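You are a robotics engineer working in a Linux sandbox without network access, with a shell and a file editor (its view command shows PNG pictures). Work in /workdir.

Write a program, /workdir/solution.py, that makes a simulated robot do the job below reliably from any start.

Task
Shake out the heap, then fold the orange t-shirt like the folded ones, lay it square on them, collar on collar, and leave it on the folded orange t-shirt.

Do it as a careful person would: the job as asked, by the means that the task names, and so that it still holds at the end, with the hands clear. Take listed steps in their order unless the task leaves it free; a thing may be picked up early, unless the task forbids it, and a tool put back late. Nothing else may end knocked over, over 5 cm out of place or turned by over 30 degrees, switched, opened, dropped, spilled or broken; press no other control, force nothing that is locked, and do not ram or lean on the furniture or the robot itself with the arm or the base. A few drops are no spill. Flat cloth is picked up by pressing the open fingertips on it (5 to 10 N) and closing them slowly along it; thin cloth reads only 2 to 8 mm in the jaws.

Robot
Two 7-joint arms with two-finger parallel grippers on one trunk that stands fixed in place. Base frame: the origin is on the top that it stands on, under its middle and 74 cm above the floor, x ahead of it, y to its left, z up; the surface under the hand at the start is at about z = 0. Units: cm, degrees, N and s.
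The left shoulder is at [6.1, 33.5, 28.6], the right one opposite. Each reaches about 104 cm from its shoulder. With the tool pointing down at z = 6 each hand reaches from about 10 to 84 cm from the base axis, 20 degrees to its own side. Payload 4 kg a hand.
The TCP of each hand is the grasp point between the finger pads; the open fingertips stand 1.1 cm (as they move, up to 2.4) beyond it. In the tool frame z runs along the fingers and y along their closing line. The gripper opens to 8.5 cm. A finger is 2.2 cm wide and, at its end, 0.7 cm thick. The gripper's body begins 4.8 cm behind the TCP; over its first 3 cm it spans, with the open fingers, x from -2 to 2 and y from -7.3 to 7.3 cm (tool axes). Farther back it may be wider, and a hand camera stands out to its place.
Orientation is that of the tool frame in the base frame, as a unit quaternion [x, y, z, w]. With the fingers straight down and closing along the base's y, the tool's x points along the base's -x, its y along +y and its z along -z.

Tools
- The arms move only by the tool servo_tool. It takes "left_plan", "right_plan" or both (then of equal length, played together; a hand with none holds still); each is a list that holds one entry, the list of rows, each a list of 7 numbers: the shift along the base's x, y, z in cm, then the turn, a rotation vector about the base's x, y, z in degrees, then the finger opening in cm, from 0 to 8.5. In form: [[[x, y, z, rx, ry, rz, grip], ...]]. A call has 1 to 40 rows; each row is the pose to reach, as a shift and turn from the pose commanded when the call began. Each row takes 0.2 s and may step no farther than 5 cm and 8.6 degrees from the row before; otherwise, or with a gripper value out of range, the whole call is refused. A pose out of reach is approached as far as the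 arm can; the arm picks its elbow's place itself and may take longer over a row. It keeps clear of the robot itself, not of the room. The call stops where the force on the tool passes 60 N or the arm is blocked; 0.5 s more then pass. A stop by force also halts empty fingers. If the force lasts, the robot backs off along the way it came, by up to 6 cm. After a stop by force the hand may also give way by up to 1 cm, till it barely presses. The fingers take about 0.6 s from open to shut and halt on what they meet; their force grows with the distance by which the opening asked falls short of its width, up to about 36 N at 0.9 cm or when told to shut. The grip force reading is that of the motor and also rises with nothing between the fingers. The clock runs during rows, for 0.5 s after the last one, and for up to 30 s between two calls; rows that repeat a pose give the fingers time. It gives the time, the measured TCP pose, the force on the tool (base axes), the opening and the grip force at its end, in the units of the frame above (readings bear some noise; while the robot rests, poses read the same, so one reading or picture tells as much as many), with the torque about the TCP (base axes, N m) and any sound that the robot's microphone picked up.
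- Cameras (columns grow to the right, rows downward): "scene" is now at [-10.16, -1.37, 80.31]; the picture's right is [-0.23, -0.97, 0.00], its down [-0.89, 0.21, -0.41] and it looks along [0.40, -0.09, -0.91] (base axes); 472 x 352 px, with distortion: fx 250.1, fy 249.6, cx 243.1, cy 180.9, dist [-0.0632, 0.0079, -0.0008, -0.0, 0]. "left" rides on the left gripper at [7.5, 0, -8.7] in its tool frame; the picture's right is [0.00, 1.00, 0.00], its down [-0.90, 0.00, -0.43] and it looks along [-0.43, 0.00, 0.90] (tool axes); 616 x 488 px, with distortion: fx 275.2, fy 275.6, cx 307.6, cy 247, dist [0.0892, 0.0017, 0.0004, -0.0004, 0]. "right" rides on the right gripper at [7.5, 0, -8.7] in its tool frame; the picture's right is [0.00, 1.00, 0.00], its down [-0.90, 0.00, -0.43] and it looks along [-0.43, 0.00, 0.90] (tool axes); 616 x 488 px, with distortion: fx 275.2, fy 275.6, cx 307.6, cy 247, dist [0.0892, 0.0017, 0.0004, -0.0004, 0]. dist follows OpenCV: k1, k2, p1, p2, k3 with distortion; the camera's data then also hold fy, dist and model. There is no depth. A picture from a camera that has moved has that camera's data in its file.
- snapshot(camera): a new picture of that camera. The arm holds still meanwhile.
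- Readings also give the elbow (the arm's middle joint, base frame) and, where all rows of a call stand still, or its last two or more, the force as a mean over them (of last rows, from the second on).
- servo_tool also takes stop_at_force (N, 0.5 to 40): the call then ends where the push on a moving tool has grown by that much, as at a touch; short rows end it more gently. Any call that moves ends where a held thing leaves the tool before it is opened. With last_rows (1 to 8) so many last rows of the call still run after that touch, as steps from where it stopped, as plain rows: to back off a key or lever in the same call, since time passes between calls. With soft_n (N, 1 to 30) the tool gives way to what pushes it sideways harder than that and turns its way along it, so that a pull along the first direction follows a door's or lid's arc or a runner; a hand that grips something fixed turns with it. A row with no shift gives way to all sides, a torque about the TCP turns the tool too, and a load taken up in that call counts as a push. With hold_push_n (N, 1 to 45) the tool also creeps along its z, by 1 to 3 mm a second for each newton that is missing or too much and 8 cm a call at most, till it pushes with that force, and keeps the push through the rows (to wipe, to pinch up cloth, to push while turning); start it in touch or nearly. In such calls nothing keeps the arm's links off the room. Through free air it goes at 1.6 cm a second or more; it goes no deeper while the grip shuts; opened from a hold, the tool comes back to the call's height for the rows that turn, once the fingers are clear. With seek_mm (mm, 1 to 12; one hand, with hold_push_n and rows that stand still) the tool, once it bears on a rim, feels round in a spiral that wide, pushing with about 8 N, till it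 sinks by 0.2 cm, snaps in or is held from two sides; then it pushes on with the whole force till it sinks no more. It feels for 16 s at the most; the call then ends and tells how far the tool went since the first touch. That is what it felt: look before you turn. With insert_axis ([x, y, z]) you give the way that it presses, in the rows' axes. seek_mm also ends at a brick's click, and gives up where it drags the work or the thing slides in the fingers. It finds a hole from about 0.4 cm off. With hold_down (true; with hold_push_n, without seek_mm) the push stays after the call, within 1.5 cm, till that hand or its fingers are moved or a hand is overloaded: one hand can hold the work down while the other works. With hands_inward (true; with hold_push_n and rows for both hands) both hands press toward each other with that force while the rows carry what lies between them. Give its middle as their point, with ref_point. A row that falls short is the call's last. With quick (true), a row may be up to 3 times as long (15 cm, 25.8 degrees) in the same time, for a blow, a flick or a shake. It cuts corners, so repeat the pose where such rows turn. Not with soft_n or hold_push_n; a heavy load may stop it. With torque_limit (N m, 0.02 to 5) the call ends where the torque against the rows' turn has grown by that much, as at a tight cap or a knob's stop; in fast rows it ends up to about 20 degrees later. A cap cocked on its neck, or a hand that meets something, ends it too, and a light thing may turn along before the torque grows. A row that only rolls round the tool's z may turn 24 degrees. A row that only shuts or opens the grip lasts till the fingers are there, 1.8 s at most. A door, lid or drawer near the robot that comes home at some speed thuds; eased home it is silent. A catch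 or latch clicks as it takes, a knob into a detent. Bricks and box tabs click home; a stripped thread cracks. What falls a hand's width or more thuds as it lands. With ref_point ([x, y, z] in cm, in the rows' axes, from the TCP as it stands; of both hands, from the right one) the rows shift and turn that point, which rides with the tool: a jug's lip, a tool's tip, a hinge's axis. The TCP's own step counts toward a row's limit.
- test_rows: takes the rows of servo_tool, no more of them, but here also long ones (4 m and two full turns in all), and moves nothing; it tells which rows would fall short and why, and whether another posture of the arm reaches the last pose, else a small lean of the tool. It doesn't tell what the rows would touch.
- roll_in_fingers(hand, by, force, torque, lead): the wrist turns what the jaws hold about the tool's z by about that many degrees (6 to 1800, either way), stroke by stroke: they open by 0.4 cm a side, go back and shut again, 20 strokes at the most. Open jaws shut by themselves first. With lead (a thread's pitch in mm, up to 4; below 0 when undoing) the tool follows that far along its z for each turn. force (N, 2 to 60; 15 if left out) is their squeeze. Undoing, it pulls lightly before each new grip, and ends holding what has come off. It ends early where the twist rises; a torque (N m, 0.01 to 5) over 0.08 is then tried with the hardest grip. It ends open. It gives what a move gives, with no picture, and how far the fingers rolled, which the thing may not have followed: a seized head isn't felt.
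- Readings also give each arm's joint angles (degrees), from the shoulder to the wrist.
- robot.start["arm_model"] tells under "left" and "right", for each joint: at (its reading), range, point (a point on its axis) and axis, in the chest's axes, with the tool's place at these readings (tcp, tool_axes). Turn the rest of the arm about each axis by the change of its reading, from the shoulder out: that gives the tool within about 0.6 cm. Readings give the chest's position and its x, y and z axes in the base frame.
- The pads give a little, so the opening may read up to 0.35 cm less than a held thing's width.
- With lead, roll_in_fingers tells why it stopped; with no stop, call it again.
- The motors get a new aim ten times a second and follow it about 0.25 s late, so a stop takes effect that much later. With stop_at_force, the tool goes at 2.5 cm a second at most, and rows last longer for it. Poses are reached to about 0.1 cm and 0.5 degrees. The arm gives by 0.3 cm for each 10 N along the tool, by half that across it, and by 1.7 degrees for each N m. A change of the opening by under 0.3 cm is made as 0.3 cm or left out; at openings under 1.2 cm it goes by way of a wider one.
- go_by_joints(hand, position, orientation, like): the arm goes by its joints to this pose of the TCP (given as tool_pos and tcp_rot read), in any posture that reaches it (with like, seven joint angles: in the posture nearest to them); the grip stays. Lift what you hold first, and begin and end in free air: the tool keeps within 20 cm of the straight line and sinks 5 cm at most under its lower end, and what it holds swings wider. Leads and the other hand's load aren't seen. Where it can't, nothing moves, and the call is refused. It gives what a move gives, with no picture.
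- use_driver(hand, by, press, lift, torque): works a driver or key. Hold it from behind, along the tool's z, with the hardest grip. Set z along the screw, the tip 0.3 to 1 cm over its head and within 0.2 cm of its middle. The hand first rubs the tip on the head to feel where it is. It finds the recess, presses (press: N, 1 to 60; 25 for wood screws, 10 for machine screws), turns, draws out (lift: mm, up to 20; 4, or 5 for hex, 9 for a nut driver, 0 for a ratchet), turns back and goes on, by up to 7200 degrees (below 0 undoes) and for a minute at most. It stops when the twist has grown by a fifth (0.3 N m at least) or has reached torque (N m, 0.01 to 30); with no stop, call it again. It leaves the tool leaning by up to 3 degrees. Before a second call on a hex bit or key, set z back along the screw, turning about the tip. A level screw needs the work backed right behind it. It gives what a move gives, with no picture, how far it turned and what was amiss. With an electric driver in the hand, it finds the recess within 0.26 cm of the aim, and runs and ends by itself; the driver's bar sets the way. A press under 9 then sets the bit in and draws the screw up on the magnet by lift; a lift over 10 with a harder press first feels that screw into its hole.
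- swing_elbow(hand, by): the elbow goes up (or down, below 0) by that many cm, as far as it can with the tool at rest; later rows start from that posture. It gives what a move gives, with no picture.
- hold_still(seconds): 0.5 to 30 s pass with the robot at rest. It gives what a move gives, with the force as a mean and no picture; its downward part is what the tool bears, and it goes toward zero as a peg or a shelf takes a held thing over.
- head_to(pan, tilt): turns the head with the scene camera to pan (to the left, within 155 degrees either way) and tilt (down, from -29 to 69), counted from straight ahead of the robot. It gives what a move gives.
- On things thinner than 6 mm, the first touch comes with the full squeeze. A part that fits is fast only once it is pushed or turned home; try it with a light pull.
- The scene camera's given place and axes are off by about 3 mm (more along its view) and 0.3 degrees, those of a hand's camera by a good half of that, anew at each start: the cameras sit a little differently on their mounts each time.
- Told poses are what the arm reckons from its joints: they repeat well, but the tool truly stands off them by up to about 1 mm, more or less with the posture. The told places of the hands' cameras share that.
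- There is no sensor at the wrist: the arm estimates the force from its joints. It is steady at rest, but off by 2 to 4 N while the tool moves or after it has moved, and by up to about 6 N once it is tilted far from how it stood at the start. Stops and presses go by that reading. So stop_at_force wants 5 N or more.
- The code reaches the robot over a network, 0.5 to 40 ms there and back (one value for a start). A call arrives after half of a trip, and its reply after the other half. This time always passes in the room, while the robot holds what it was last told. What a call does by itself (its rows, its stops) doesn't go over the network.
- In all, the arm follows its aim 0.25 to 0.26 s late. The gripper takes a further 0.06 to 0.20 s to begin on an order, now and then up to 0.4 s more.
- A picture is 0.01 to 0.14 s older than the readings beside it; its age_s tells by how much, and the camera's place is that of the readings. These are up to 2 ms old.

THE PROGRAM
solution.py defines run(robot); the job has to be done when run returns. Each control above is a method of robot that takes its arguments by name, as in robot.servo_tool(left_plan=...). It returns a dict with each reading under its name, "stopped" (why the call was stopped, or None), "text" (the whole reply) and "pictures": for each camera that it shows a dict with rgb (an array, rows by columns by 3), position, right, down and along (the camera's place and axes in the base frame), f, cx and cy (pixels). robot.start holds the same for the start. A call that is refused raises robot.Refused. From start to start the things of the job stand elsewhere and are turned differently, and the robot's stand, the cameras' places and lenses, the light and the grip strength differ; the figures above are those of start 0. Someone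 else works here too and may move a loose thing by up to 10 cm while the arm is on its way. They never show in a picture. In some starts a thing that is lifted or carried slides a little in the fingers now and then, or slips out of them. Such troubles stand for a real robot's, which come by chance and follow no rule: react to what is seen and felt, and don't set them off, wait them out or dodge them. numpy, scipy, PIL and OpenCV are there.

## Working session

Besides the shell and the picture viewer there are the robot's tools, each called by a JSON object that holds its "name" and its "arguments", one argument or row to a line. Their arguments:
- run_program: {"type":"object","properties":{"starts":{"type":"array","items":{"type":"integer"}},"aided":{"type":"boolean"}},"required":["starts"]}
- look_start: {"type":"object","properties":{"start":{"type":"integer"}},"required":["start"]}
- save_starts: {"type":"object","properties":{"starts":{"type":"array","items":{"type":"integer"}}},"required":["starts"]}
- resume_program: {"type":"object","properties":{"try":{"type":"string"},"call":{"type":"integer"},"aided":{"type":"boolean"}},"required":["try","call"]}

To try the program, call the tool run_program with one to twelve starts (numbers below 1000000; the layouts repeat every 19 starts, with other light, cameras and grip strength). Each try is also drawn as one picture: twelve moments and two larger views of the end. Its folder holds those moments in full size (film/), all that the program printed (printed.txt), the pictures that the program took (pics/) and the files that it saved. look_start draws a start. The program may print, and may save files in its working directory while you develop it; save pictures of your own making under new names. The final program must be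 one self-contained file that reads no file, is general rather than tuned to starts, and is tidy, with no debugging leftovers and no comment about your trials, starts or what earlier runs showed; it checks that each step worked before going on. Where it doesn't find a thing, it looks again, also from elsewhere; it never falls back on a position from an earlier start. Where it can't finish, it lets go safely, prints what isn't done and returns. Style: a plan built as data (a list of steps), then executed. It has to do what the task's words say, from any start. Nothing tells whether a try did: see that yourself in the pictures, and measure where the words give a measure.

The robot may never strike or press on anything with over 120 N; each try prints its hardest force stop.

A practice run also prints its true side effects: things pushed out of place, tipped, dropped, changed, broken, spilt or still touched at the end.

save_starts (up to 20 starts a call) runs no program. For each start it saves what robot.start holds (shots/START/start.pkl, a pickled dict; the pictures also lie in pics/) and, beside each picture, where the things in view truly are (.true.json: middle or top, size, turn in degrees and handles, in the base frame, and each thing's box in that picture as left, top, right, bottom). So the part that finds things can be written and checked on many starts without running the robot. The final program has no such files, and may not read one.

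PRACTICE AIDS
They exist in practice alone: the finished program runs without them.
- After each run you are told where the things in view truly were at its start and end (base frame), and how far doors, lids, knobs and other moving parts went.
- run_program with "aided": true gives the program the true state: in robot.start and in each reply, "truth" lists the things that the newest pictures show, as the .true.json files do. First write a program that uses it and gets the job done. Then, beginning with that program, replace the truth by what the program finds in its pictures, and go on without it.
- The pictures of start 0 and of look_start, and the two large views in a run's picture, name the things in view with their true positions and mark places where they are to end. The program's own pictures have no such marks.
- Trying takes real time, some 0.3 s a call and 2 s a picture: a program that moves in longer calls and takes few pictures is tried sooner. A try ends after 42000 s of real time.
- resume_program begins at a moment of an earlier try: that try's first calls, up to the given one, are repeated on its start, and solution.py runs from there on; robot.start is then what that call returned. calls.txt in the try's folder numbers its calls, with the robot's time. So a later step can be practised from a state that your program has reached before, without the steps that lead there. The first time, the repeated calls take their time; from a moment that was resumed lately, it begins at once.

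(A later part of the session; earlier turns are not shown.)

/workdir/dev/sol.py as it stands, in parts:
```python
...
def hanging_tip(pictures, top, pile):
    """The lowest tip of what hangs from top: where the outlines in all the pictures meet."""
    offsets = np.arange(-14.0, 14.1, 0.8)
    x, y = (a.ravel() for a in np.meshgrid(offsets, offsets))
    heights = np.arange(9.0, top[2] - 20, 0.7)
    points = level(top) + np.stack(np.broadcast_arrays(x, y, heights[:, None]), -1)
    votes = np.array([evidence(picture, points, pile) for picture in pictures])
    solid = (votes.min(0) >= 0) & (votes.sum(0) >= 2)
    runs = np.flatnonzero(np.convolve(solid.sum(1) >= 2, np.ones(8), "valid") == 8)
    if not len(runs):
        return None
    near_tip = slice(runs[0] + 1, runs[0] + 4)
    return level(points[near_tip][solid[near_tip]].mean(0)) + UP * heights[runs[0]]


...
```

```bash
cd /workdir; sed -n 420,963p dev/sol.py
```

```text
                fingers = facing * np.sin(np.radians(lean)) - UP * np.cos(np.radians(lean))
                reach = [np.linalg.norm(point + UP * z - HAND_LENGTH * fingers - self.shoulder[hand]) for z in (2, 10)]
                strain = max(0, WRIST_REACH[0] - 1 - min(reach)) + max(0, max(reach) - WRIST_REACH[1] - 1)
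                options.append((abs(turn) + 1.5 * abs(lean) + 100 * strain, facing, fingers))
        _, facing, fingers = min(options, key=lambda option: option[0])
        return tool_rotation(np.cross(facing, UP), fingers)

    def move(self, *ways, pace=4.8, turn=8.4):
        """Go through the ways, each a dict of Poses by hand; it may set its own "pace" or "rows"."""
        hands = [h for h in HANDS if any(h in way for way in ways)]
        rows = [{h: self.pose[h] for h in hands}]
        for way in ways:
            old = rows[-1]
            new = {h: Pose(*(a if b is None else b for a, b in zip(old[h], way.get(h, Pose())))) for h in hands}
            spin = {h: (new[h].rot * old[h].rot.inv()).as_rotvec() for h in hands}
            count = int(np.ceil(max([way.get("rows", 1)]
                                    + [np.linalg.norm(new[h].point - old[h].point) / way.get("pace", pace) for h in hands]
                                    + [np.degrees(np.linalg.norm(spin[h])) / turn for h in hands])))
            rows += [{h: Pose(old[h].point + (new[h].point - old[h].point) * share,
                              Rotation.from_rotvec(spin[h] * share) * old[h].rot, new[h].grip) for h in hands}
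                     for share in np.arange(1, count + 1) / count]
        for first in range(1, len(rows), 40):
            self.play(rows[first:first + 40], quick=pace > 4.8 or turn > 8.4)

    def play(self, rows, quick):
        plans = {h + "_plan": [[[*map(float, row[h].point - self.pose[h].point),
                                 *map(float, (row[h].rot * self.pose[h].rot.inv()).as_rotvec(degrees=True)),
                                 float(row[h].grip)] for row in rows]] for h in rows[0]}
        t = self.robot.test_rows(**plans)["text"]  #D
        if "short" in t: print("TEST", t[:400])  #D
        self.state = self.robot.servo_tool(quick=quick, **plans)
        self.log(f"{len(rows)} rows", self.state)  #D
        miss = 0.0
        for hand, goal in rows[-1].items():
            reached = self.measured(hand, goal.grip)
            off = np.linalg.norm(reached.point - goal.point)
            there = off < 1 and (reached.rot * goal.rot.inv()).magnitude() < 0.06 and not self.state["stopped"]
            self.pose[hand] = goal if there else reached
            miss = max(miss, off)
            if goal.grip > 1:
                self.holding.discard(hand)
        lost = {h for h in self.holding if self.state[h + "_finger_gap"] < EMPTY_GAP}
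        self.holding -= lost
        if lost:
            raise Setback("the shirt slipped out of the fingers")
        if self.state["stopped"]:
            raise Setback(self.state["stopped"])
        if miss > 4:
            last = np.argmin([sum(np.linalg.norm(row[h].point - self.pose[h].point) for h in row) for row in rows])
            if last == len(rows) - 1:
                raise Setback("a hand did not get to its place")
            self.play(rows[last + 1:], quick=True)

    def swift(self, *ways):
        self.move(*ways, pace=9, turn=15)

    def carry(self, *ways):
        self.move(*ways, pace=7, turn=12)

    def wait(self, seconds):
        self.state = self.robot.hold_still(seconds=seconds)

    def unwind(self, hand, pose):
        """Take the empty hand to the pose with all its joints near the middle of their ranges."""
        try:
            self.state = self.robot.go_by_joints(hand=hand, position=pose.point.tolist(),
                                                 orientation=pose.rot.as_quat().tolist(), like=EASY_POSTURE)
            self.log("joints", self.state)  #D
            self.pose[hand] = self.measured(hand, self.pose[hand].grip)
        except self.robot.Refused as refusal:
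            print("REFUSED", refusal)  #D
            self.swift({hand: pose})

    def risen(self, hand, height, grip):
        """The pose at this height over the hand's place, with its wrist at ease."""
        point, rot, _ = self.pose[hand]
        outward = unit(level(point - self.shoulder[hand]))
        return self.aim(hand, level(point) + UP * height, 0.3 * outward - UP, np.cross(UP, rot.apply(LEFT)), grip)

    def overhead(self, hand, target, height):
        """The pose that puts this hand's camera over the target."""
        camera = unit(unit(level(target - self.shoulder[hand])) + AHEAD)
        fingers = 0.18 * camera - UP
        rot = self.aim(hand, level(target) + UP * (height - 9) - camera * 6, fingers, camera).rot
        return self.aim(hand, level(target) + UP * height - rot.apply(HAND_CAMERA), fingers, camera, 8.5)

    def hover(self, hand, point, camera, height=20):
        """The pose before point from which the hand looks at it and then goes to pinch there."""
        rot = self.flat_rotation(hand, point, camera)
        fingers = rot.apply(UP)
        return self.aim(hand, point + fingers * height / fingers[2], fingers, np.cross(UP, rot.apply(LEFT)), PINCH_GAP)

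    def pinch(self, spots, *approach):
        """Press the open fingertips on the cloth and close them along it; spots: point and camera side."""
        rots = {h: self.flat_rotation(h, *spots[h]) for h in spots}
        sunk = {h: 0.05 for h in spots}

        def touch(gap, up=0.0, **extra):
            return {**extra, **{h: Pose(spots[h][0] - rot.apply([0, 0, fingertip(gap)])
                                        + UP * (up - sunk[h] + abs(rot.apply(AHEAD)[2])), rot, gap)
                                for h, rot in rots.items()}}

        free = {h: self.push(h) for h in spots}
        self.swift(*approach, touch(PINCH_GAP, 7), touch(PINCH_GAP, 2, rows=1), touch(PINCH_GAP, pace=1.05))
        for _ in range(6):
            push = {h: self.push(h) - free[h] for h in spots}
            note("push", push)  #D
            if all(2.5 < force < 14 for force in push.values()):
                break
            for hand, force in push.items():
                sunk[hand] += np.clip((8 - force) * 0.03, -1, 0.25)
            self.move(touch(PINCH_GAP))
        self.move(touch(3), touch(1.5), touch(0, 0.1))
        return self.took(*spots)

    def took(self, *hands):
        full = {h for h in hands if self.state[h + "_finger_gap"] > EMPTY_GAP}
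        self.holding |= full
        return full == set(hands)

    def letting_go(self, hands, shift, gap=PINCH_GAP, start=None):
        """The ways that open these hands where they are and then draw them off the cloth."""
        start = start or self.pose
        return [{"rows": 3, **{h: Pose(grip=gap) for h in hands}},
                {"pace": 4.8, **{h: Pose(start[h].point + shift) for h in hands}}]


# ---------------------------------------------------------------- the job

class Job:
    """The steps of the job and what they hand on to each other."""

    def __init__(self, robot):
        self.arms = Arms(robot)
        self.pile = None                 # the frame of the pile's top shirt
        self.shirt = None                # the frame of the shirt while it lies spread
        self.hold = {}                   # the places of the pattern that the hands hold
        self.cameras = {}                # the sides on which the hands' cameras ride while they carry it

    def beside_pile(self, x, offset):
        """The table point at this x that lies by offset to the left of the pile's middle line."""
        point = self.pile.at(offset, 0.0)
        return level(point + self.pile.v * (x - point[0]) / self.pile.v[0])

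    def pair(self, x, y, z, span, lean=0.6, cameras=None, **extra):
        """Both hands side by side, span apart, their fingers leaning ahead."""
        way = dict(extra)
        for hand, side in SIDE.items():
            point = np.array([x, y + side * span / 2, z], float)
            point[2] = max(z, 2.5 + PILE_HEIGHT * over_pile(self.pile, point, 5))
            inward = 0.35 - 0.014 * max(0, side * point[1] - 42)
            way[hand] = self.arms.bearing(hand, point, AHEAD * lean - LEFT * side * inward - UP,
                                          cameras and cameras[hand])
        return way

    def make_ready(self):
        """Leave the shirt in one hand at most, and bring the free hands up to where they see the table."""
        arms = self.arms
        arms.holding = set(sorted(h for h in arms.holding if arms.state[h + "_finger_gap"] > EMPTY_GAP)[:1])
        for hand in sorted(set(HANDS) - arms.holding):
            if arms.pose[hand].grip < 8.5 or arms.pose[hand].point[2] < 20:
                arms.swift(*arms.letting_go([hand], UP * max(0, 24 - arms.pose[hand].point[2])), {hand: Pose(grip=8.5)})
            arms.unwind(hand, arms.overhead(hand, np.array([44, 48.0 * SIDE[hand], 0]), 55))
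        for hand in list(arms.holding):
            point = arms.pose[hand].point
            arms.carry({hand: Pose(point + UP * max(0, 25 - point[2]))})
            arms.unwind(hand, arms.aim(hand, np.array([42, point[1], 45]), 0.3 * AHEAD - UP))

    def find_pile(self):
        arms = self.arms
        if self.pile is not None:
            return
        anywhere = Frame(np.array([42, 0, PILE_HEIGHT]), LEFT, -AHEAD)
        for camera, pan in (("scene", 0), ("scene", -30), ("scene", 30), ("right", 30), ("left", 30)):
            arms.robot.head_to(pan=pan, tilt=58)
            pile, score = match_pile(arms.picture(camera), anywhere, 55, 30)
            note("pile", pile.origin, float(np.degrees(np.arctan2(-pile.u[0], pile.u[1]))), score)  #D
            if score > 0.75:
                break
        else:
            raise Setback("the pile is not in sight")
        arms.swift({"right": arms.overhead("right", pile.at(0.0, 1.0), 58)})
        self.pile = pile
        self.track_pile(arms.picture("right"), 0)
        arms.robot.head_to(pan=8, tilt=41)

    def track_pile(self, picture, least):
        """Follow the pile if the picture shows that it has moved by more than least."""
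        pile, score = match_pile(picture, self.pile, 13, 15)
        note("pile", pile.origin, float(np.degrees(np.arctan2(-pile.u[0], pile.u[1]))), score, frames_apart(pile, self.pile))  #D
        if score > 0.7 and frames_apart(pile, self.pile) > least:
            self.pile = pile

    def find_shirt(self):
        """The middle of the shirt where it lies beside the pile, or None."""
        best, most = None, 60
        for camera in (*HANDS, "scene"):
            mask, points = loose_cloth(self.arms.picture(camera), self.pile, np.array([35.0, 0, 0]), (42, 110), 1)
            if mask.sum() > most:
                best, most = level(points[mask > 0].mean(0)), mask.sum()
        return best

    def find_loose_end(self, hand, middle, inset):
        """A point on the end that sticks out farthest from the heap, seen twice alike from above."""
        arms, spot, post = self.arms, None, middle
        for height in (55, 46, 46, 46):
            line = level(post - arms.shoulder[hand])
            post = post + unit(line) * max(0, 27 - np.linalg.norm(line))
            arms.swift({hand: arms.overhead(hand, post, height), OTHER[hand]: self.aside(OTHER[hand])})
            mask, points = loose_cloth(arms.picture(hand), self.pile, middle, (40, 45), 4)
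            if not mask.any():
                return None
            middle, merit = heap_shape(mask, points, 4)
            before, spot = spot, outer_corner(mask, points, 4, merit, inset)
            note("edge", middle, spot)  #D
            if spot is None or before is not None and np.linalg.norm(spot - before) < 3:
                break
            post = (middle + spot) / 2
        return spot

    def take_edge(self):
        arms = self.arms
        for attempt in range(5):
            if arms.holding:
                return
            middle = self.find_shirt()
            if middle is None and not self.hold:
                raise Setback("the shirt is not in sight")
            hand = "left" if middle is None or middle[1] > -10 else "right"
            if middle is None:
                spot = self.pile.at(10.0 - 5 * attempt, 12.0 - attempt, 0.8)
            else:
                spot = self.find_loose_end(hand, middle, 2 + 0.3 * attempt)
            if spot is not None:
                camera = spot - arms.shoulder[hand]
                self.hold = {hand: SLEEVE_TIP * (SIDE[hand], 1)}
                if arms.pinch({hand: (spot + 0.2 * UP, camera)},
                              {hand: arms.hover(hand, spot, camera, 19), OTHER[hand]: self.aside(OTHER[hand])}):
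                    return
                arms.swift({hand: arms.hover(hand, spot, camera, 19)})
            arms.swift({hand: self.aside(hand)})
        raise Setback("the shirt could not be pinched")

    def handy_side(self, hand, point, axis):
        """That end of the axis on which the hand's camera rides with less of a roll of the wrist."""
        return axis * (1 if axis @ (point - self.arms.shoulder[hand]) > 0 else -1)

    def aside(self, hand):
        return self.arms.aim(hand, np.array([42, 42.0 * SIDE[hand], 42]), AHEAD * 0.4 - UP, grip=8.5)

    def take_lowest(self, holder):
        """Hang the shirt from one hand, take its lowest tip with the other and spread it out."""
        arms, taker, side = self.arms, OTHER[holder], SIDE[holder]
        own, beyond = (self.beside_pile(42, offset * side)[1] * side for offset in (27, -38))
        foot = np.array([42, side * (np.clip(own, 8, 34) if own + beyond < 24 else min(beyond, 8)), 0])
        line = level(foot - arms.shoulder[holder])
        foot, toward = foot + unit(line) * max(0, 44 - np.linalg.norm(line)), LEFT * side

        def viewing(tip, back, aside=0.0):
            return arms.aim(taker, tip + UP * 6 - toward * back + AHEAD * aside, toward - 0.15 * UP, -toward, 8.5)

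        def reaching(tip, back):
            fingers = unit(toward + UP * np.clip((tip[2] - 17) / 28, -0.15, 0.4))
            return arms.aim(taker, tip + UP * 1.4 - fingers * back, fingers, -toward, 8.5)

        def hanging(height):
            return arms.aim(holder, foot + UP * height, unit(line) + UP * (height - 100) / 25)

        start, height, tip = arms.pose[holder].point, 95, foot + UP * 21
        ways = [{holder: hanging(height), taker: viewing(tip, 19, 17)}]
        if start[2] < 30:
            ways[:0] = [{holder: Pose(start + UP * 7)},
                        {holder: arms.aim(holder, foot + UP * 36, [0.3, 0, -1]), taker: viewing(tip + UP * 5, 32, 17)}]
        for _ in range(6):
            arms.carry(*ways)
            arms.wait(0.8)
            pictures = [arms.picture(taker)]
            tip = hanging_tip([*pictures, arms.picture("scene")], arms.tip(holder), self.pile)
            note("tip", tip)  #D
            if tip is None or tip[2] > 28:
                height = max(45, height - (20 if tip is None else tip[2] - 20))
                ways = [{holder: hanging(height), taker: viewing(foot + UP * 20, 19, 17)}]
                continue
            if tip[2] < 17:
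                arms.swift({taker: viewing(foot + UP * max(tip[2], 13), 19, 17)})
                pictures = [arms.picture(taker)]
            ways = [{taker: viewing(foot + UP * max(tip[2], 13), 19, 17)}]
            arms.swift({taker: viewing(level(tip + foot) / 2 + UP * max(tip[2], 13), 16)})
            pictures.append(arms.picture(taker))
            tip = hanging_tip([*pictures, arms.picture("scene")], arms.tip(holder), self.pile)
            note("tip", tip)  #D
            if tip is None:
                continue
            tip = sharpened_tip(pictures, tip)
            note("tip", tip)  #D
            arms.move({taker: reaching(tip, 11)}, {taker: reaching(tip, -0.3)}, {}, {taker: Pose(grip=0), "rows": 3})
            if arms.took(taker):
                break
            ways[:0] = [{taker: reaching(tip, 15)}]
        else:
            raise Setback("the hanging shirt could not be gripped")
        length = arms.span()
        arms.carry(self.pair(*SHOW, min(length - 2, LONGEST_SPAN), 1.2), {})
        self.look_at_hold(min(length + 3, LONGEST_SPAN))

    def look_at_hold(self, widest):
        """Draw the shirt taut between the hands and read from its look where they hold it."""
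        arms = self.arms
        for tries_left in (3, 2, 1, 0):
            picture = arms.picture("scene")
            sag, span = ridge_sag(picture, arms.tip("left"), arms.tip("right")), arms.span()
            note("sag", sag, span)  #D
            if sag < 0.08 * span or span > widest - 1 or not tries_left:
                break
            slack = 8 * sag ** 2 / (3 * span)
            arms.move(self.pair(*SHOW, min(span + np.clip(slack, 1, 8), widest), 1.2, rows=2), {})
        self.track_pile(picture, 4)
        hold, score = read_hold(picture, self.pile, arms.tip("left"), arms.tip("right"), sag, self.hold)
        note("hold", hold, score)  #D
        self.hold = hold if score > 0.7 else {}

    def at_sleeve(self, hand):
        u, v = self.hold[hand]
        return u * SIDE[hand] > 19 and v > -8

    def hang_of(self, places):
        """How far from the left hand and how deep these places of the pattern hang."""
        line = unit(self.hold["right"] - self.hold["left"])
        return (places - self.hold["left"]) @ line, abs((places - self.hold["left"]) @ [-line[1], line[0]])

    def next_regrip(self):
        """The hand whose own sleeve hangs lowest, clear of the hem, and can be taken next; or None."""
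        for hand in self.hold:
            place = SLEEVE_TIP * (SIDE[hand], 1)
            _, depths = self.hang_of(np.array([place, place * (-1, 1), HALF_OUTLINE[-1], np.multiply(HALF_OUTLINE[-1], (-1, 1))]))
            if not self.at_sleeve(hand) and depths[0] > max(depths[1:]) + 6:
                return hand
        return None

    def regrip(self, hand):
        """Trail the shirt on the table so that this hand's sleeve lies bare, and take it by its tip."""
        arms, place, way = self.arms, SLEEVE_TIP * (SIDE[hand], 1), SLEEVE_WAY * (SIDE[hand], 1)
        along, depth = self.hang_of(place)
        span = arms.span()
        along *= span / np.linalg.norm(self.hold["left"] - self.hold["right"])
        y = self.beside_pile(42, WORK_PLACE)[1]
        spot = np.array([47, y + span / 2 - along, 0])
        arms.move(self.pair(spot[0] + 24, y, depth + 13, span, 1.2, pace=6.5), self.pair(spot[0] + 7, y, depth + 1, span, 0.8),
                  self.pair(spot[0] - 27, y, max(7, depth - 27), span, 0.1),
                  self.pair(spot[0] - 29, y, 8, span, 0), pace=5.5, turn=10)
        camera = spot - arms.shoulder[hand]
        arms.swift(*arms.letting_go([hand], UP * 9, 6), {hand: arms.hover(hand, spot, camera, 26)})

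        line = unit(self.hold["right"] - self.hold["left"])
        down = unit(place - self.hold["left"] - line * ((place - self.hold["left"]) @ line))
        outward = unit(AHEAD * (way @ down + 0.3) - LEFT * (way @ line))
        for height in (30, 26):
            mask, points = loose_cloth(arms.picture(hand), self.pile, spot, (16, 16), 4)
            corner = outer_corner(mask, points, 4, points @ outward, 1.8)
            note("corner", corner, "expected", spot, outward)  #D
            if corner is not None and arms.pinch({hand: (corner, self.handy_side(hand, corner, np.cross(outward, UP)))}):
                break
            arms.swift({hand: arms.hover(hand, spot, camera, height)})
        else:
            raise Setback("the sleeve could not be pinched")
        self.hold[hand] = place - 2.5 * way
        length = np.linalg.norm(self.hold["left"] - self.hold["right"])
        span = min(arms.span(), 0.88 * length)
        arms.carry({hand: Pose(arms.pose[hand].point + UP * 8)},
                   self.pair(42, y * 0.6, 40, 0.85 * span, 0.4), self.pair(*SHOW, span, 1.2), {})
        self.look_at_hold(length if self.at_sleeve(OTHER[hand]) else 0.88 * length)

    def take_sleeves(self):
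        """Change the hold, hand by hand, till each hand has the end of its own sleeve."""
        arms, kept = self.arms, None
        for attempt in range(8):
            if len(arms.holding) == 1:
                newest = OTHER[min(arms.holding)]
                self.hold.pop(newest, None)
                self.take_lowest(OTHER[newest])
            else:
                newest, kept = self.next_regrip(), None
                self.regrip(newest)
            if self.hold and all(self.at_sleeve(h) for h in HANDS) and arms.span() > SLEEVE_SPAN - attempt / 2:
                return
            if not self.next_regrip():
                outermost = max(self.hold, key=lambda h: hang_length(self.hold[h]) + 20 * self.at_sleeve(h), default=newest)
                kept = outermost if outermost != kept else newest
                arms.carry(*arms.letting_go([OTHER[kept]], LEFT * SIDE[kept] * -8, 8.5))
        raise Setback("the sleeves were not found")

    def shake(self):
        span = self.arms.span()
        up, down = (self.pair(x, 4, z, span - 3, 1.2, rows=1) for x, z in ((54, 81), (48, 70)))
        self.arms.move(*[up, {}, down, {}] * 2, self.pair(*SHOW, span, 1.2, rows=3), pace=14, turn=20)
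        self.arms.picture("scene")  #D

    def lay_open(self):
        arms = self.arms
        span = arms.span() - 1
        y = max(self.beside_pile(x, WORK_PLACE)[1] for x in (35, 52))
        arms.move(self.pair(61, y, 62, span, 1.2), self.pair(70, y, 55, span, 1.2, pace=3.5),
                  self.pair(62, y, 42, span, 1.0), self.pair(20.5, y, 5, span, 0.1), pace=5.5, turn=10)
        left, right = self.hold["left"], self.hold["right"]
        u = turned(LEFT, -np.degrees(np.arctan2(*(left - right)[::-1])))
        frame = Frame(level(arms.tip("left") + arms.tip("right")) / 2 + 0.2 * UP, u, turned(u, 90))
        self.shirt = frame._replace(origin=frame.at(*(left + right) / -2))

    def take_middle(self):
        arms = self.arms
        places = {h: np.array([22.0 * SIDE[h], CROSS_FOLD + 0.7]) for h in HANDS}
        spots = {h: level(self.shirt.at(*places[h])) for h in HANDS}
        self.cameras = {h: self.handy_side(h, spots[h] - LEFT * 8, LEFT) for h in HANDS}
        arms.swift(*arms.letting_go(HANDS, UP * 4, 6), {h: arms.risen(h, 20, PINCH_GAP) for h in HANDS})
        for hand in HANDS:
            arms.unwind(hand, arms.hover(hand, spots[hand], self.cameras[hand], 24))
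        arms.picture("scene")  #D
        for hand in HANDS:
            frame, score = match(arms.picture(hand), OPEN, self.shirt, places[hand] - (0, 7), (9, 13), 10,
                                 range(-15, 16, 3), self.pile)
            spots[hand] = level(frame.at(*places[hand]))
            note("middle", hand, spots[hand], score)  #D
            if score < 0.62:
                raise Setback("the shirt does not lie open")
        across = unit(spots["left"] - spots["right"])
        if not arms.pinch({h: (spots[h], across * self.cameras[h][1]) for h in HANDS}):
            raise Setback("the shirt's sides could not be pinched")
        self.hold = places

    def lay_doubled(self):
        """Lay the shirt so that its left side fold lies on the bare table, within reach of both hands."""
        arms = self.arms
        middle, span = (arms.tip("left") + arms.tip("right")) / 2, arms.span() - 0.5
        y = min(self.beside_pile(38, 40)[1], 20)
        if y < self.beside_pile(38, 28)[1]:
            y = min(self.beside_pile(x, -21.5)[1] for x in (28, 50))
        y -= SIDE_FOLD
        x = min(55, self.pile.at(0.0, CROSS_FOLD)[0] + 4)

        def line(x, y, z, lean, **extra):
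            return self.pair(x, y, z, span, lean, self.cameras, **extra)

        arms.move({h: Pose(arms.pose[h].point + UP * 6) for h in HANDS}, line(middle[0] - 4, middle[1], 45, 0, pace=7),
                  line(x - 24, y, 45, 0), line(x - 34.5, y, 37, 0, pace=3), line(x, y, 2.5, -0.4), pace=5, turn=10)
        self.shirt = Frame(np.array([x + CROSS_FOLD, y, 0.3]), LEFT, -AHEAD)

    def take_side(self):
        arms = self.arms
        first, second = HANDS if self.shirt.origin[1] > self.pile.origin[1] else HANDS[::-1]
        near = "left" if self.shirt.origin[1] + self.pile.origin[1] + 2 * SIDE_FOLD < -2 else "right"
        self.hold = {near: np.array([SIDE_FOLD, 9.5]), OTHER[near]: np.array([SIDE_FOLD, -13.0])}
        arms.swift(*arms.letting_go(HANDS, UP * 5 + AHEAD, 3.5),
                   {h: arms.risen(h, 22, 8.5) for h in HANDS})
        arms.unwind(second, arms.overhead(second, self.pile.at(4.0 * SIDE[second], 1.0), 56))
        arms.unwind(first, arms.overhead(first, self.shirt.at(4.0 * SIDE[first], 1.0), 56))
        arms.picture("scene")  #D
        self.track_pile(arms.picture(second), 2)
        picture = arms.picture(first)
        frame, score = match(picture, DOUBLED, self.shirt, (0.0, 1.0), (18, 22), 5, np.arange(-6, 6.1, 1.5), self.pile, 3)
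        printed, clear = match_print(picture, frame, 4)
        note("doubled", frame.origin, frame.u, "expected", self.shirt.origin, score, "print", frame.place_of(printed.origin), printed.u, clear, frames_apart(frame, printed))  #D
        if score < 0.6 or clear < 0.15:
            raise Setback("the shirt does not lie doubled")
        self.shirt = frame = frame._replace(origin=frame.at(frame.place_of(printed.origin)[0], 0.0))
        spots = {h: (level(frame.at(*self.hold[h])) + 0.1 * UP, -frame.v) for h in HANDS}
        arms.swift(*({h: arms.hover(h, *spots[h], 14)} for h in (first, second)))
        if not arms.pinch(spots):
            raise Setback("the doubled shirt could not be pinched")

    def lay_on_pile(self):
        arms, pile = self.arms, self.pile

        def line(u, up, lean, taut=0.975):
            return {h: arms.bearing(h, pile.at(u, self.hold[h][1] * taut, up), -UP - pile.u * lean * SIDE[h], -pile.v)
                    for h in HANDS}

        clear = {h: arms.bearing(h, self.shirt.at(*self.hold[h] * (1, 0.975), 30), -UP - LEFT * 0.4 * SIDE[h], AHEAD)
                 for h in HANDS}
        arms.move({h: Pose(arms.pose[h].point + UP * 6) for h in HANDS}, clear, line(9.4, 53, 0.7))
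        arms.wait(1.5)
        arms.picture("scene")  #D
        arms.move(line(-17.6, 26, 0.6), line(12.2, 1.5, 0.2, 1))
        arms.picture("scene")  #D
        arms.swift(*arms.letting_go(HANDS, UP * 9 + pile.u * 3, 4))

    def check(self):
        """See from above that the shirt lies square on the pile with nothing sticking out."""
        arms, pile = self.arms, self.pile
        arms.swift({h: self.aside(h) for h in HANDS})
        arms.unwind("right", arms.overhead("right", pile.at(0.0, 1.0), 58))
        picture = arms.picture("right")
        arms.picture("scene")  #D
        printed, clear = match_print(picture, pile._replace(origin=pile.origin + UP), 6)
        note("check", pile.place_of(printed.origin), printed.u, pile.u, clear, frames_apart(pile, printed), [overhang(picture, pile, m) for m in (1, 1.5, 2, 2.5)])  #D
        if clear < 0.15 or frames_apart(pile, printed) > 3:
            raise Setback("the shirt does not lie square on the pile")
        if overhang(picture, pile, 2) > 1:
            raise Setback("the shirt sticks out over the pile")

    def let_go(self):
        """Put down what is still held beside the pile and take the hands away."""
        arms = self.arms
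        for _ in range(3):
            try:
                self.make_ready()
                for hand in list(arms.holding):
                    spot = self.beside_pile(40, WORK_PLACE)
                    arms.carry({hand: arms.aim(hand, spot + UP * 75)}, {hand: arms.aim(hand, spot + UP * 14)})
                    arms.carry(*arms.letting_go([hand], UP * 20, 8.5))
                return
            except Setback as setback:
                print("while letting go:", setback)


PLAN = [
    ("free the hands", Job.make_ready),
    ("find the pile", Job.find_pile),
    ("take the shirt by its edge", Job.take_edge),
    ("take it by both sleeves", Job.take_sleeves),
    ("shake it out", Job.shake),
    ("lay it open", Job.lay_open),
    ("take it by its middle", Job.take_middle),
    ("lay it down doubled", Job.lay_doubled),
    ("take it along one side", Job.take_side),
    ("fold it onto the pile", Job.lay_on_pile),
    ("check it", Job.check),
]


def run(robot):
    job = Job(robot)
    for _ in range(MAX_ROUNDS):
        for done, (name, step) in enumerate(PLAN):
            print("==", name)  #D
            try:
                step(job)
            except (Setback, robot.Refused) as setback:
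                print(f"could not {name}: {setback}")
                break
        else:
            print("the shirt lies folded on the pile")
            return
    job.let_go()
    print("not done:", "; ".join(name for name, _ in PLAN[done:]))
```

```bash
cd /workdir; cat dev/dbg.sh dev/final.sh dev/batch.sh dev/bsum.sh dev/two.sh dev/go.py; ls /tmp/b_b; dev/bsum.sh b
```

```text
#!/bin/bash
# debug copy with few rounds
sed "s/^MAX_ROUNDS = .*/MAX_ROUNDS = ${1:-1}/" /workdir/dev/sol.py > /workdir/solution.py
#!/bin/bash
grep -v '#D$' /workdir/dev/sol.py | cat -s > /tmp/f.py
python3 - <<'P'
import re
s=open('/workdir/dev/sol.py').read()
s=''.join(l for l in s.splitlines(True) if not l.rstrip().endswith('#D'))
s=re.sub(r'\n{4,}','\n\n\n',s)
s=re.sub(r'\n{3,}(    )',r'\n\n\1',s)
open('/workdir/solution.py','w').write(s)
P
python3 -m py_compile /workdir/solution.py && wc /workdir/solution.py
#!/bin/bash
# batch.sh NAME "args" ... : local tries in the background, on a frozen copy of the program
n=$1; shift; mkdir -p /tmp/b_$n; cp /workdir/dev/sol.py /tmp/b_$n/sol.py
sed "s#^import sol#sys.path.insert(0,'/tmp/b_$n');import sol#" /workdir/dev/go.py > /tmp/b_$n/go.py
printf '%s\n' "$@" | xargs -P2 -d '\n' -I{} bash -c 'a=$0; timeout 1500 python3 /tmp/b_'$n'/go.py $a > "/tmp/b_'$n'/o_$(echo $a | cut -d" " -f1,2 | tr " " _).txt" 2>&1' {}
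#!/bin/bash
for f in /tmp/b_$1/o_*.txt; do echo "$(basename $f .txt): holds $(grep -c '^hold' $f) regrips $(grep -c '^corner' $f) | $(grep '^could not\|^not done\|Error' $f | cut -c1-75 | sed 's/could not //' | tr '\n' ';') $(grep ^RESULT $f | sed 's/(+-[0-9.]*)//g')"; done
#!/bin/bash
# two.sh "8 0" "4 1": run two local tries at once
i=0; for a in "$@"; do i=$((i+1)); timeout 550 python3 /workdir/dev/go.py $a > /tmp/o$i.txt 2>&1 & done; wait
for k in $(seq $i); do echo "--- $k"; grep -v '^   [lr] \|snap\| rows $\| rows  $\|^TEST\|^push' /tmp/o$k.txt | cut -c1-170 | tail -${N:-60}; done
"""python3 dev/go.py START SEED [heap file]: run dev/sol.py on the local stand-in"""
import sys,os,shutil;sys.path.insert(0,'/workdir/dev')
from sim import *
import sol
st,seed=int(sys.argv[1]),int(sys.argv[2]);kw=eval('dict('+(sys.argv[3] if len(sys.argv)>3 else '')+')');slip=kw.pop('slip',None)
out=f'/tmp/go{st}_{seed}';shutil.rmtree(out,True);os.makedirs(out)
s=Sim(st,seed,out=out,**kw);s.slip=slip
try:sol.run(s)
finally:
    print(f'RESULT {s.score()} t {s.t:.0f} active {s.active:.0f}',*[n[:150] for n in s.notes],sep='\n')
    s.sheet(out+'/sheet.png',cols=8,extra=[s.topview(2400)[100:420]],n=32);im=cv2.imread(out+'/sheet.png');cv2.imwrite(out+'/sheet.png',cv2.resize(im,None,fx=.7,fy=.7,interpolation=cv2.INTER_AREA))
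go.py
o_10_3.txt
o_12_1.txt
o_13_2.txt
o_16_1.txt
o_1_1.txt
o_2_2.txt
o_3_2.txt
o_4_3.txt
o_5_1.txt
o_6_2.txt
o_7_1.txt
o_9_2.txt
sol.py
o_10_3: holds 6 regrips 3 | take it by both sleeves: the shirt slipped out of the fingers; RESULT along -16.3..17.2  across -14.2..13.4  top 5.8 neck -15.2,-0.6,3.8 t 207 active 154
o_12_1: holds 9 regrips 2 | take it by both sleeves: the shirt slipped out of the fingers;take it along one side: the shirt does not lie doubled;take it by both sleeves: the shirt slipped out of the fingers;take it by both sleeves: the shirt slipped out of the fingers;not done: take it by both sleeves; shake it out; lay it open; take it by it; RESULT along -16.5..-0.3  across 29.2..55.4  top 5.4 neck -9.1,43.1,1.9 t 258 active 203
o_13_2: holds 3 regrips 1 |  RESULT along -16.2..17.3  across -14.8..13.7  top 6.3 neck -14.7,-0.8,3.8 t 135 active 87
o_16_1: holds 13 regrips 5 | take it along one side: the shirt does not lie doubled;take it by both sleeves: the sleeves were not found; RESULT along -16.3..17.7  across -13.5..14.4  top 5.9 neck -15.0,-1.0,3.8 t 362 active 276
o_1_1: holds 5 regrips 1 |  RESULT along -16.1..18.1  across -13.9..14.3  top 6.1 neck -14.5,-1.9,3.8 t 167 active 111
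o_2_2: holds 5 regrips 2 | lay it open: the shirt slipped out of the fingers; RESULT along -16.2..18.0  across -13.8..13.6  top 6.0 neck -14.6,-0.6,3.8 t 183 active 131
o_3_2: holds 16 regrips 7 | fold it onto the pile: the shirt slipped out of the fingers;take it by both sleeves: the shirt slipped out of the fingers;take it along one side: the shirt does not lie doubled;take it by both sleeves: the sleeves were not found;not done: take it by both sleeves; shake it out; lay it open; take it by it; RESULT along -9.9..10.2  across 26.9..57.8  top 6.0 neck -7.0,49.0,0.2 t 399 active 320
o_4_3: holds 3 regrips 1 |  RESULT along -16.2..17.0  across -13.7..14.6  top 6.1 neck -14.5,-0.8,3.8 t 136 active 83
o_5_1: holds 0 regrips 0 | take it by both sleeves: the hanging shirt could not be gripped;take it by both sleeves: the hanging shirt could not be gripped;take it by both sleeves: the hanging shirt could not be gripped;take it by both sleeves: the hanging shirt could not be gripped;not done: take it by both sleeves; shake it out; lay it open; take it by it; RESULT along -4.1..15.2  across 32.7..52.5  top 6.1 neck 10.5,42.5,2.9 t 109 active 88
o_6_2: holds 5 regrips 1 | take it by both sleeves: the shirt slipped out of the fingers;take it by both sleeves: the hanging shirt could not be gripped;take it by both sleeves: the shirt slipped out of the fingers;take it by both sleeves: the shirt slipped out of the fingers;not done: take it by both sleeves; shake it out; lay it open; take it by it; RESULT along -9.4..10.0  across -43.8..-11.3  top 5.5 neck 0.9,-24.5,1.9 t 157 active 122
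o_7_1: holds 3 regrips 1 |  RESULT along -16.3..17.1  across -14.1..13.9  top 5.9 neck -14.3,-1.2,3.8 t 135 active 84
o_9_2: holds 23 regrips 9 | fold it onto the pile: the shirt slipped out of the fingers;take it by both sleeves: the sleeves were not found;take it by both sleeves: the sleeves were not found;take it along one side: the shirt does not lie doubled;not done: take it along one side; fold it onto the pile; check it; RESULT along -3.3..30.9  across -57.0..-11.0  top 3.9 neck 5.3,-29.2,0.5 t 496 active 420
```

```bash
cd /workdir; sed -i 's/heights = np.arange(9.0, top\[2\] - 20, 0.7)/heights = np.arange(9.0, top[2] - 6, 0.7)/' dev/sol.py; grep -v '^   [lr] \|snap\| rows $\| rows  $\|^TEST\|^push\|^tip\|^pile\|^sag\|joints' /tmp/b_b/o_9_2.txt | cut -c1-220 | head -150
```

```text
== free the hands
== find the pile
== take the shirt by its edge
edge [43.17, 68.99, 0.0] [34.64, 81.29, 0.0]
edge [43.22, 68.91, 0.0] [34.92, 81.24, 0.0]
== take it by both sleeves
fits [(0.48, [[19, -14], [-24, -16]], 1), (0.45, [[-18, -19], [25, -14]], 1), (0.45, [[-6, 16], [14, -11]], -1), (0.4, [[-5, 17], [18, -12]], 1), (0.39, [[19, 10], [19, -22]], -1)]
hold {'left': array([ 19. , -14.5]), 'right': array([-24.25, -16.  ])} 0.48
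fits [(0.84, [[22, -43], [-36, 8]], 1), (0.84, [[22, -42], [-35, 8]], 1), (0.82, [[-22, -42], [35, 8]], 1), (0.82, [[-22, -43], [36, 8]], 1), (0.74, [[29, 16], [-20, -46]], 1)]
hold {'left': array([ 22.5 , -43.25]), 'right': array([-35.5,   8. ])} 0.84
corner [45.0, 71.46, 0.0] expected [47.0, 72.71, 0.0] [0.9, 0.44, 0.0]
fits [(0.93, [[34, 1], [-34, 6]], 1), (0.93, [[34, 1], [-34, 6]], -1), (0.93, [[34, 1], [-34, 6]], 1), (0.93, [[34, 1], [-34, 6]], -1), (0.73, [[39, 0], [-13, -46]], 1)]
hold {'left': array([34.  ,  1.25]), 'right': array([-34.  ,   5.75])} 0.93
== shake it out
== lay it open
== take it by its middle
middle left [36.77, 76.58, 0.0] 0.88
middle right [40.51, 35.24, 0.0] 0.91
== lay it down doubled
== take it along one side
doubled [39.06, -25.94, 0.3] [0.03, 1.0, 0.0] expected [37.7, -26.88, 0.3] 0.93 print [-0.5, -0.26] [0.01, 1.0, 0.0] 0.23 0.97
== fold it onto the pile
[109s sim 125.5] 18 rows stopped in row 1 (left hand): the held thing left the tool 
could not fold it onto the pile: the shirt slipped out of the fingers
== free the hands
== find the pile
== take the shirt by its edge
== take it by both sleeves
fits [(0.4, [[33, -4], [-24, -20]], 1), (0.4, [[31, 2], [-22, -21]], 1), (0.4, [[37, -2], [-19, -19]], -1), (0.39, [[-34, 4], [19, -20]], 1), (0.39, [[27, 8], [-19, -28]], 1)]
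hold {'left': array([33.  , -4.25]), 'right': array([-23.5, -20.5])} 0.4
fits [(0.72, [[2, -51], [-3, 23]], 1), (0.67, [[6, 18], [-11, -53]], 1), (0.65, [[25, -42], [-27, 12]], 1), (0.64, [[18, 17], [-22, -46]], 1), (0.64, [[26, -41], [-30, 10]], 1)]
hold {'left': array([  1.5 , -50.75]), 'right': array([-3., 23.])} 0.72
fits [(0.89, [[36, 6], [-23, -46]], 1), (0.88, [[34, 8], [-22, -46]], 1), (0.87, [[-35, 6], [23, -46]], 1), (0.87, [[-34, 7], [22, -46]], 1), (0.79, [[34, 8], [-21, -46]], -1)]
hold {'left': array([35.5 ,  5.75]), 'right': array([-23.25, -45.5 ])} 0.89
corner [44.25, 37.07, 0.0] expected [47.0, 37.57, 0.0] [0.9, -0.44, 0.0]
fits [(0.81, [[-35, 5], [34, -1]], 1), (0.81, [[-35, 5], [34, -1]], -1), (0.74, [[36, 5], [-34, 1]], 1), (0.74, [[36, 5], [-34, 1]], -1), (0.74, [[37, 4], [-33, 2]], 1)]
hold {'left': array([-34.75,   5.  ]), 'right': array([34., -1.])} 0.81
fits [(0.88, [[32, 8], [-26, -42]], 1), (0.87, [[-32, 8], [26, -42]], 1), (0.81, [[24, 17], [-22, -46]], 1), (0.81, [[32, 8], [-26, -42]], -1), (0.81, [[-24, 17], [22, -46]], 1)]
hold {'left': array([32.5,  8. ]), 'right': array([-25.5, -42.5])} 0.88
fits [(0.93, [[36, 6], [-20, -46]], 1), (0.93, [[34, 8], [-20, -46]], 1), (0.9, [[-36, 6], [22, -46]], 1), (0.9, [[-34, 8], [20, -46]], 1), (0.83, [[36, 6], [-22, -46]], -1)]
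hold {'left': array([35.5,  6.5]), 'right': array([-20.25, -45.5 ])} 0.93
corner [44.0, 36.86, 0.0] expected [47.0, 37.36, 0.0] [0.91, -0.42, 0.0]
fits [(0.79, [[-35, 5], [35, -1]], 1), (0.79, [[-35, 5], [35, -1]], -1), (0.72, [[37, 4], [-34, 2]], 1), (0.72, [[37, 4], [-34, 2]], -1), (0.72, [[37, 4], [-34, 2]], 1)]
hold {'left': array([-34.75,   5.  ]), 'right': array([34.75, -1.  ])} 0.79
fits [(0.53, [[32, 14], [-27, -40]], 1), (0.53, [[27, 17], [-24, -45]], 1), (0.53, [[27, -48], [-24, 14]], 1), (0.53, [[-32, 16], [27, -40]], 1), (0.52, [[26, -48], [-26, 14]], 1)]
hold {'left': array([32.5, 14. ]), 'right': array([-27.  , -40.25])} 0.53
could not take it by both sleeves: the sleeves were not found
== free the hands
== find the pile
== take the shirt by its edge
== take it by both sleeves
fits [(0.93, [[33, 5], [-24, -48]], 1), (0.93, [[32, 6], [-22, -49]], 1), (0.92, [[-33, 5], [24, -50]], 1), (0.92, [[-33, 5], [23, -49]], 1), (0.84, [[33, 5], [-24, -48]], -1)]
hold {'left': array([33.25,  5.  ]), 'right': array([-24. , -48.5])} 0.93
corner [44.0, 39.68, 0.0] expected [47.0, 41.43, 0.0] [0.91, -0.42, 0.0]
fits [(0.78, [[-35, 4], [33, -3]], -1), (0.78, [[-35, 4], [33, -3]], 1), (0.71, [[35, 4], [-33, -3]], 1), (0.71, [[35, 4], [-33, -3]], -1), (0.71, [[35, 5], [-34, -4]], 1)]
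hold {'left': array([-34.75,   4.25]), 'right': array([33.25, -3.25])} 0.78
fits [(0.77, [[36, 12], [-22, -45]], 1), (0.77, [[36, 12], [-22, -46]], 1), (0.76, [[-36, 13], [22, -46]], 1), (0.76, [[-36, 12], [22, -46]], 1), (0.71, [[26, -55], [-24, 11]], 1)]
hold {'left': array([36.5 , 11.75]), 'right': array([-22.5 , -44.75])} 0.77
corner [44.25, 38.07, 0.0] expected [47.0, 37.57, 0.0] [0.91, -0.41, 0.0]
fits [(0.8, [[-31, 6], [35, -1]], 1), (0.8, [[-31, 6], [35, -1]], -1), (0.74, [[33, 6], [-34, 1]], 1), (0.74, [[33, 6], [-34, 1]], -1), (0.74, [[33, 5], [-32, 2]], 1)]
hold {'left': array([-31. ,   6.5]), 'right': array([34.75, -1.  ])} 0.8
fits [(0.9, [[35, 5], [-24, -44]], 1), (0.9, [[34, 6], [-22, -44]], 1), (0.9, [[-35, 5], [24, -44]], 1), (0.9, [[-34, 6], [22, -45]], 1), (0.81, [[32, 8], [-21, -44]], -1)]
hold {'left': array([34.75,  5.  ]), 'right': array([-24., -44.])} 0.9
corner [43.5, 37.85, 0.0] expected [47.0, 36.6, 0.0] [0.89, -0.46, 0.0]
fits [(0.79, [[-32, 5], [35, 0]], 1), (0.79, [[-32, 5], [35, 0]], -1), (0.73, [[35, 4], [-33, 2]], 1), (0.73, [[35, 4], [-33, 2]], -1), (0.73, [[34, 4], [-33, 2]], 1)]
hold {'left': array([-32.5,   5. ]), 'right': array([34.75,  0.5 ])} 0.79
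fits [(0.84, [[-36, 4], [26, -44]], -1), (0.81, [[34, 6], [-24, -45]], 1), (0.81, [[34, 5], [-25, -44]], 1), (0.8, [[-34, 6], [24, -45]], 1), (0.8, [[-34, 6], [24, -45]], 1)]
hold {'left': array([-35.5,   3.5]), 'right': array([ 26.25, -44.  ])} 0.84
corner [45.5, 38.26, 0.0] expected [47.0, 36.26, 0.0] [0.87, -0.48, 0.0]
fits [(0.78, [[30, 3], [24, -45]], 1), (0.78, [[30, 3], [24, -45]], -1), (0.63, [[-32, 2], [-22, -46]], 1), (0.63, [[-32, 2], [-22, -46]], -1), (0.59, [[-22, -38], [21, -40]], 1)]
hold {'left': array([30.25,  2.75]), 'right': array([ 24.  , -44.75])} 0.78
could not take it by both sleeves: the sleeves were not found
== free the hands
== find the pile
== take the shirt by its edge
== take it by both sleeves
fits [(0.92, [[33, 3], [-27, -47]], 1), (0.92, [[33, 3], [-27, -47]], 1), (0.89, [[-33, 3], [28, -47]], 1), (0.84, [[32, 3], [-28, -46]], -1), (0.84, [[30, 5], [-25, -46]], -1)]
hold {'left': array([33.25,  2.75]), 'right': array([-27., -47.])} 0.92
corner [47.25, 42.58, 0.0] expected [47.0, 40.33, 0.0] [0.89, -0.46, 0.0]
fits [(0.94, [[31, -1], [-31, 0]], 1), (0.94, [[31, -1], [-31, 0]], -1), (0.93, [[31, 0], [-32, -1]], 1), (0.93, [[31, 0], [-32, -1]], -1), (0.93, [[32, -1], [-31, 1]], 1)]
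hold {'left': array([31., -1.]), 'right': array([-31. ,   0.5])} 0.94
fits [(0.89, [[22, -46], [-31, 6]], -1), (0.89, [[24, -46], [-32, 5]], -1), (0.84, [[22, -48], [-33, 6]], 1), (0.84, [[23, -48], [-33, 6]], 1), (0.8, [[-22, -48], [33, 6]], 1)]
hold {'left': array([ 22.5 , -46.25]), 'right': array([-31.25,   6.5 ])} 0.89
corner [44.25, 66.77, 0.0] expected [47.0, 67.77, 0.0] [0.92, 0.4, 0.0]
fits [(0.92, [[32, -2], [-31, 0]], 1), (0.92, [[32, -2], [-31, 0]], -1), (0.92, [[32, -1], [-33, 0]], 1), (0.92, [[32, -2], [-31, 1]], 1), (0.92, [[32, -2], [-31, 1]], -1)]
hold {'left': array([32.25, -2.  ]), 'right': array([-31. ,   0.5])} 0.92
== shake it out
== lay it open
== take it by its middle
middle left [32.06, 76.31, 0.0] 0.83
middle right [36.71, 34.46, 0.0] 0.87
== lay it down doubled
== take it along one side
doubled [40.73, -25.65, 0.3] [0.03, 1.0, 0.0] expected [37.7, -26.88, 0.3] 0.77 print [0.13, -4.03] [-0.13, 0.99, 0.0] 0.02 6.95
could not take it along one side: the shirt does not lie doubled
not done: take it along one side; fold it onto the pile; check it
RESULT along -3.3..30.9 (+-18.2) across -57.0..-11.0 (+-13.8) top 3.9 neck 5.3,-29.2,0.5 t 496 active 420
24.3 left grips 45 at [(-8, -24), (-8, -16), (-4, -24), (-4, -20), (-4, -16), (-4, -12), (0, -28), (0, -24), (0, -20), (0, -16), (0, -12), (4, -20), (
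35.5 right grips 8 at [(-36, 0), (-36, 4), (-32, 4)]
51.2 left grips 12 at [(16, -48), (20, -44), (20, -40), (24, -48), (24, -44), (24, -40)]
65.2 left grips 6 at [(32, 0), (36, 0), (36, 4)]
91.7 left grips 4 at [(20, -16), (24, -16)]
91.7 right grips 5 at [(-24, -16), (-20, -16)]
120.7 left grips 11 at [(12, -20), (12, -12), (16, -20), (16, -12)]
120.7 right grips 9 at [(12, -44), (12, 8), (12, 12), (16, -44), (16, 8), (16, 12)]
125.0 slipped
143.4 left grips 4 at [(-32, -8), (-32, -4)]
158.2 right grips 4 at [(20, -44), (24, -48), (24, -44)]
171.8 left grips 5 at [(-36, 4), (-32, 4), (-32, 8)]
185.9 right grips 8 at [(32, -4), (32, 0), (36, 0)]
200.4 right grips 1 at [(24, -44)]
213.6 left grips 2 at [(-36, 4), (-32, 4)]
228.1 right grips 8 at [(32, -4), (32, 0), (36, 0), (36, 4)]
243.7 right grips 2 at [(20, -48), (24, -48)]
265.3 left grips 11 at [(-36, 0), (-36, 4), (-32, 4), (-32, 8), (-28, 8)]
280.6 right grips 7 at [(28, -8), (28, -4), (32, -4), (36, 0)]
295.0 right grips 3 at [(24, -44)]
309.3 right grips 7 at [(32, -4), (32, 0), (36, 0)]
323.8 right grips 2 at [(24, -44)]
338.2 right grips 9 at [(32, -4), (32, 0), (36, 0)]
352.7 right grips 3 at [(24, -44)]
367.3 left grips 9 at [(32, -4), (32, 0), (36, 0)]
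391.6 right grips 2 at [(-24, -44)]
407.7 right grips 15 at [(-36, 0), (-36, 4), (-32, 0), (-32, 4), (-28, 0)]
422.1 left grips 1 at [(24, -48)]
438.2 left grips 8 at [(32, -4), (32, 0), (36, 0)]
467.9 left grips 7 at [(20, -16), (24, -16), (24, 8), (24, 12)]
467.9 right grips 5 at [(-24, -16), (-20, -16)]
```

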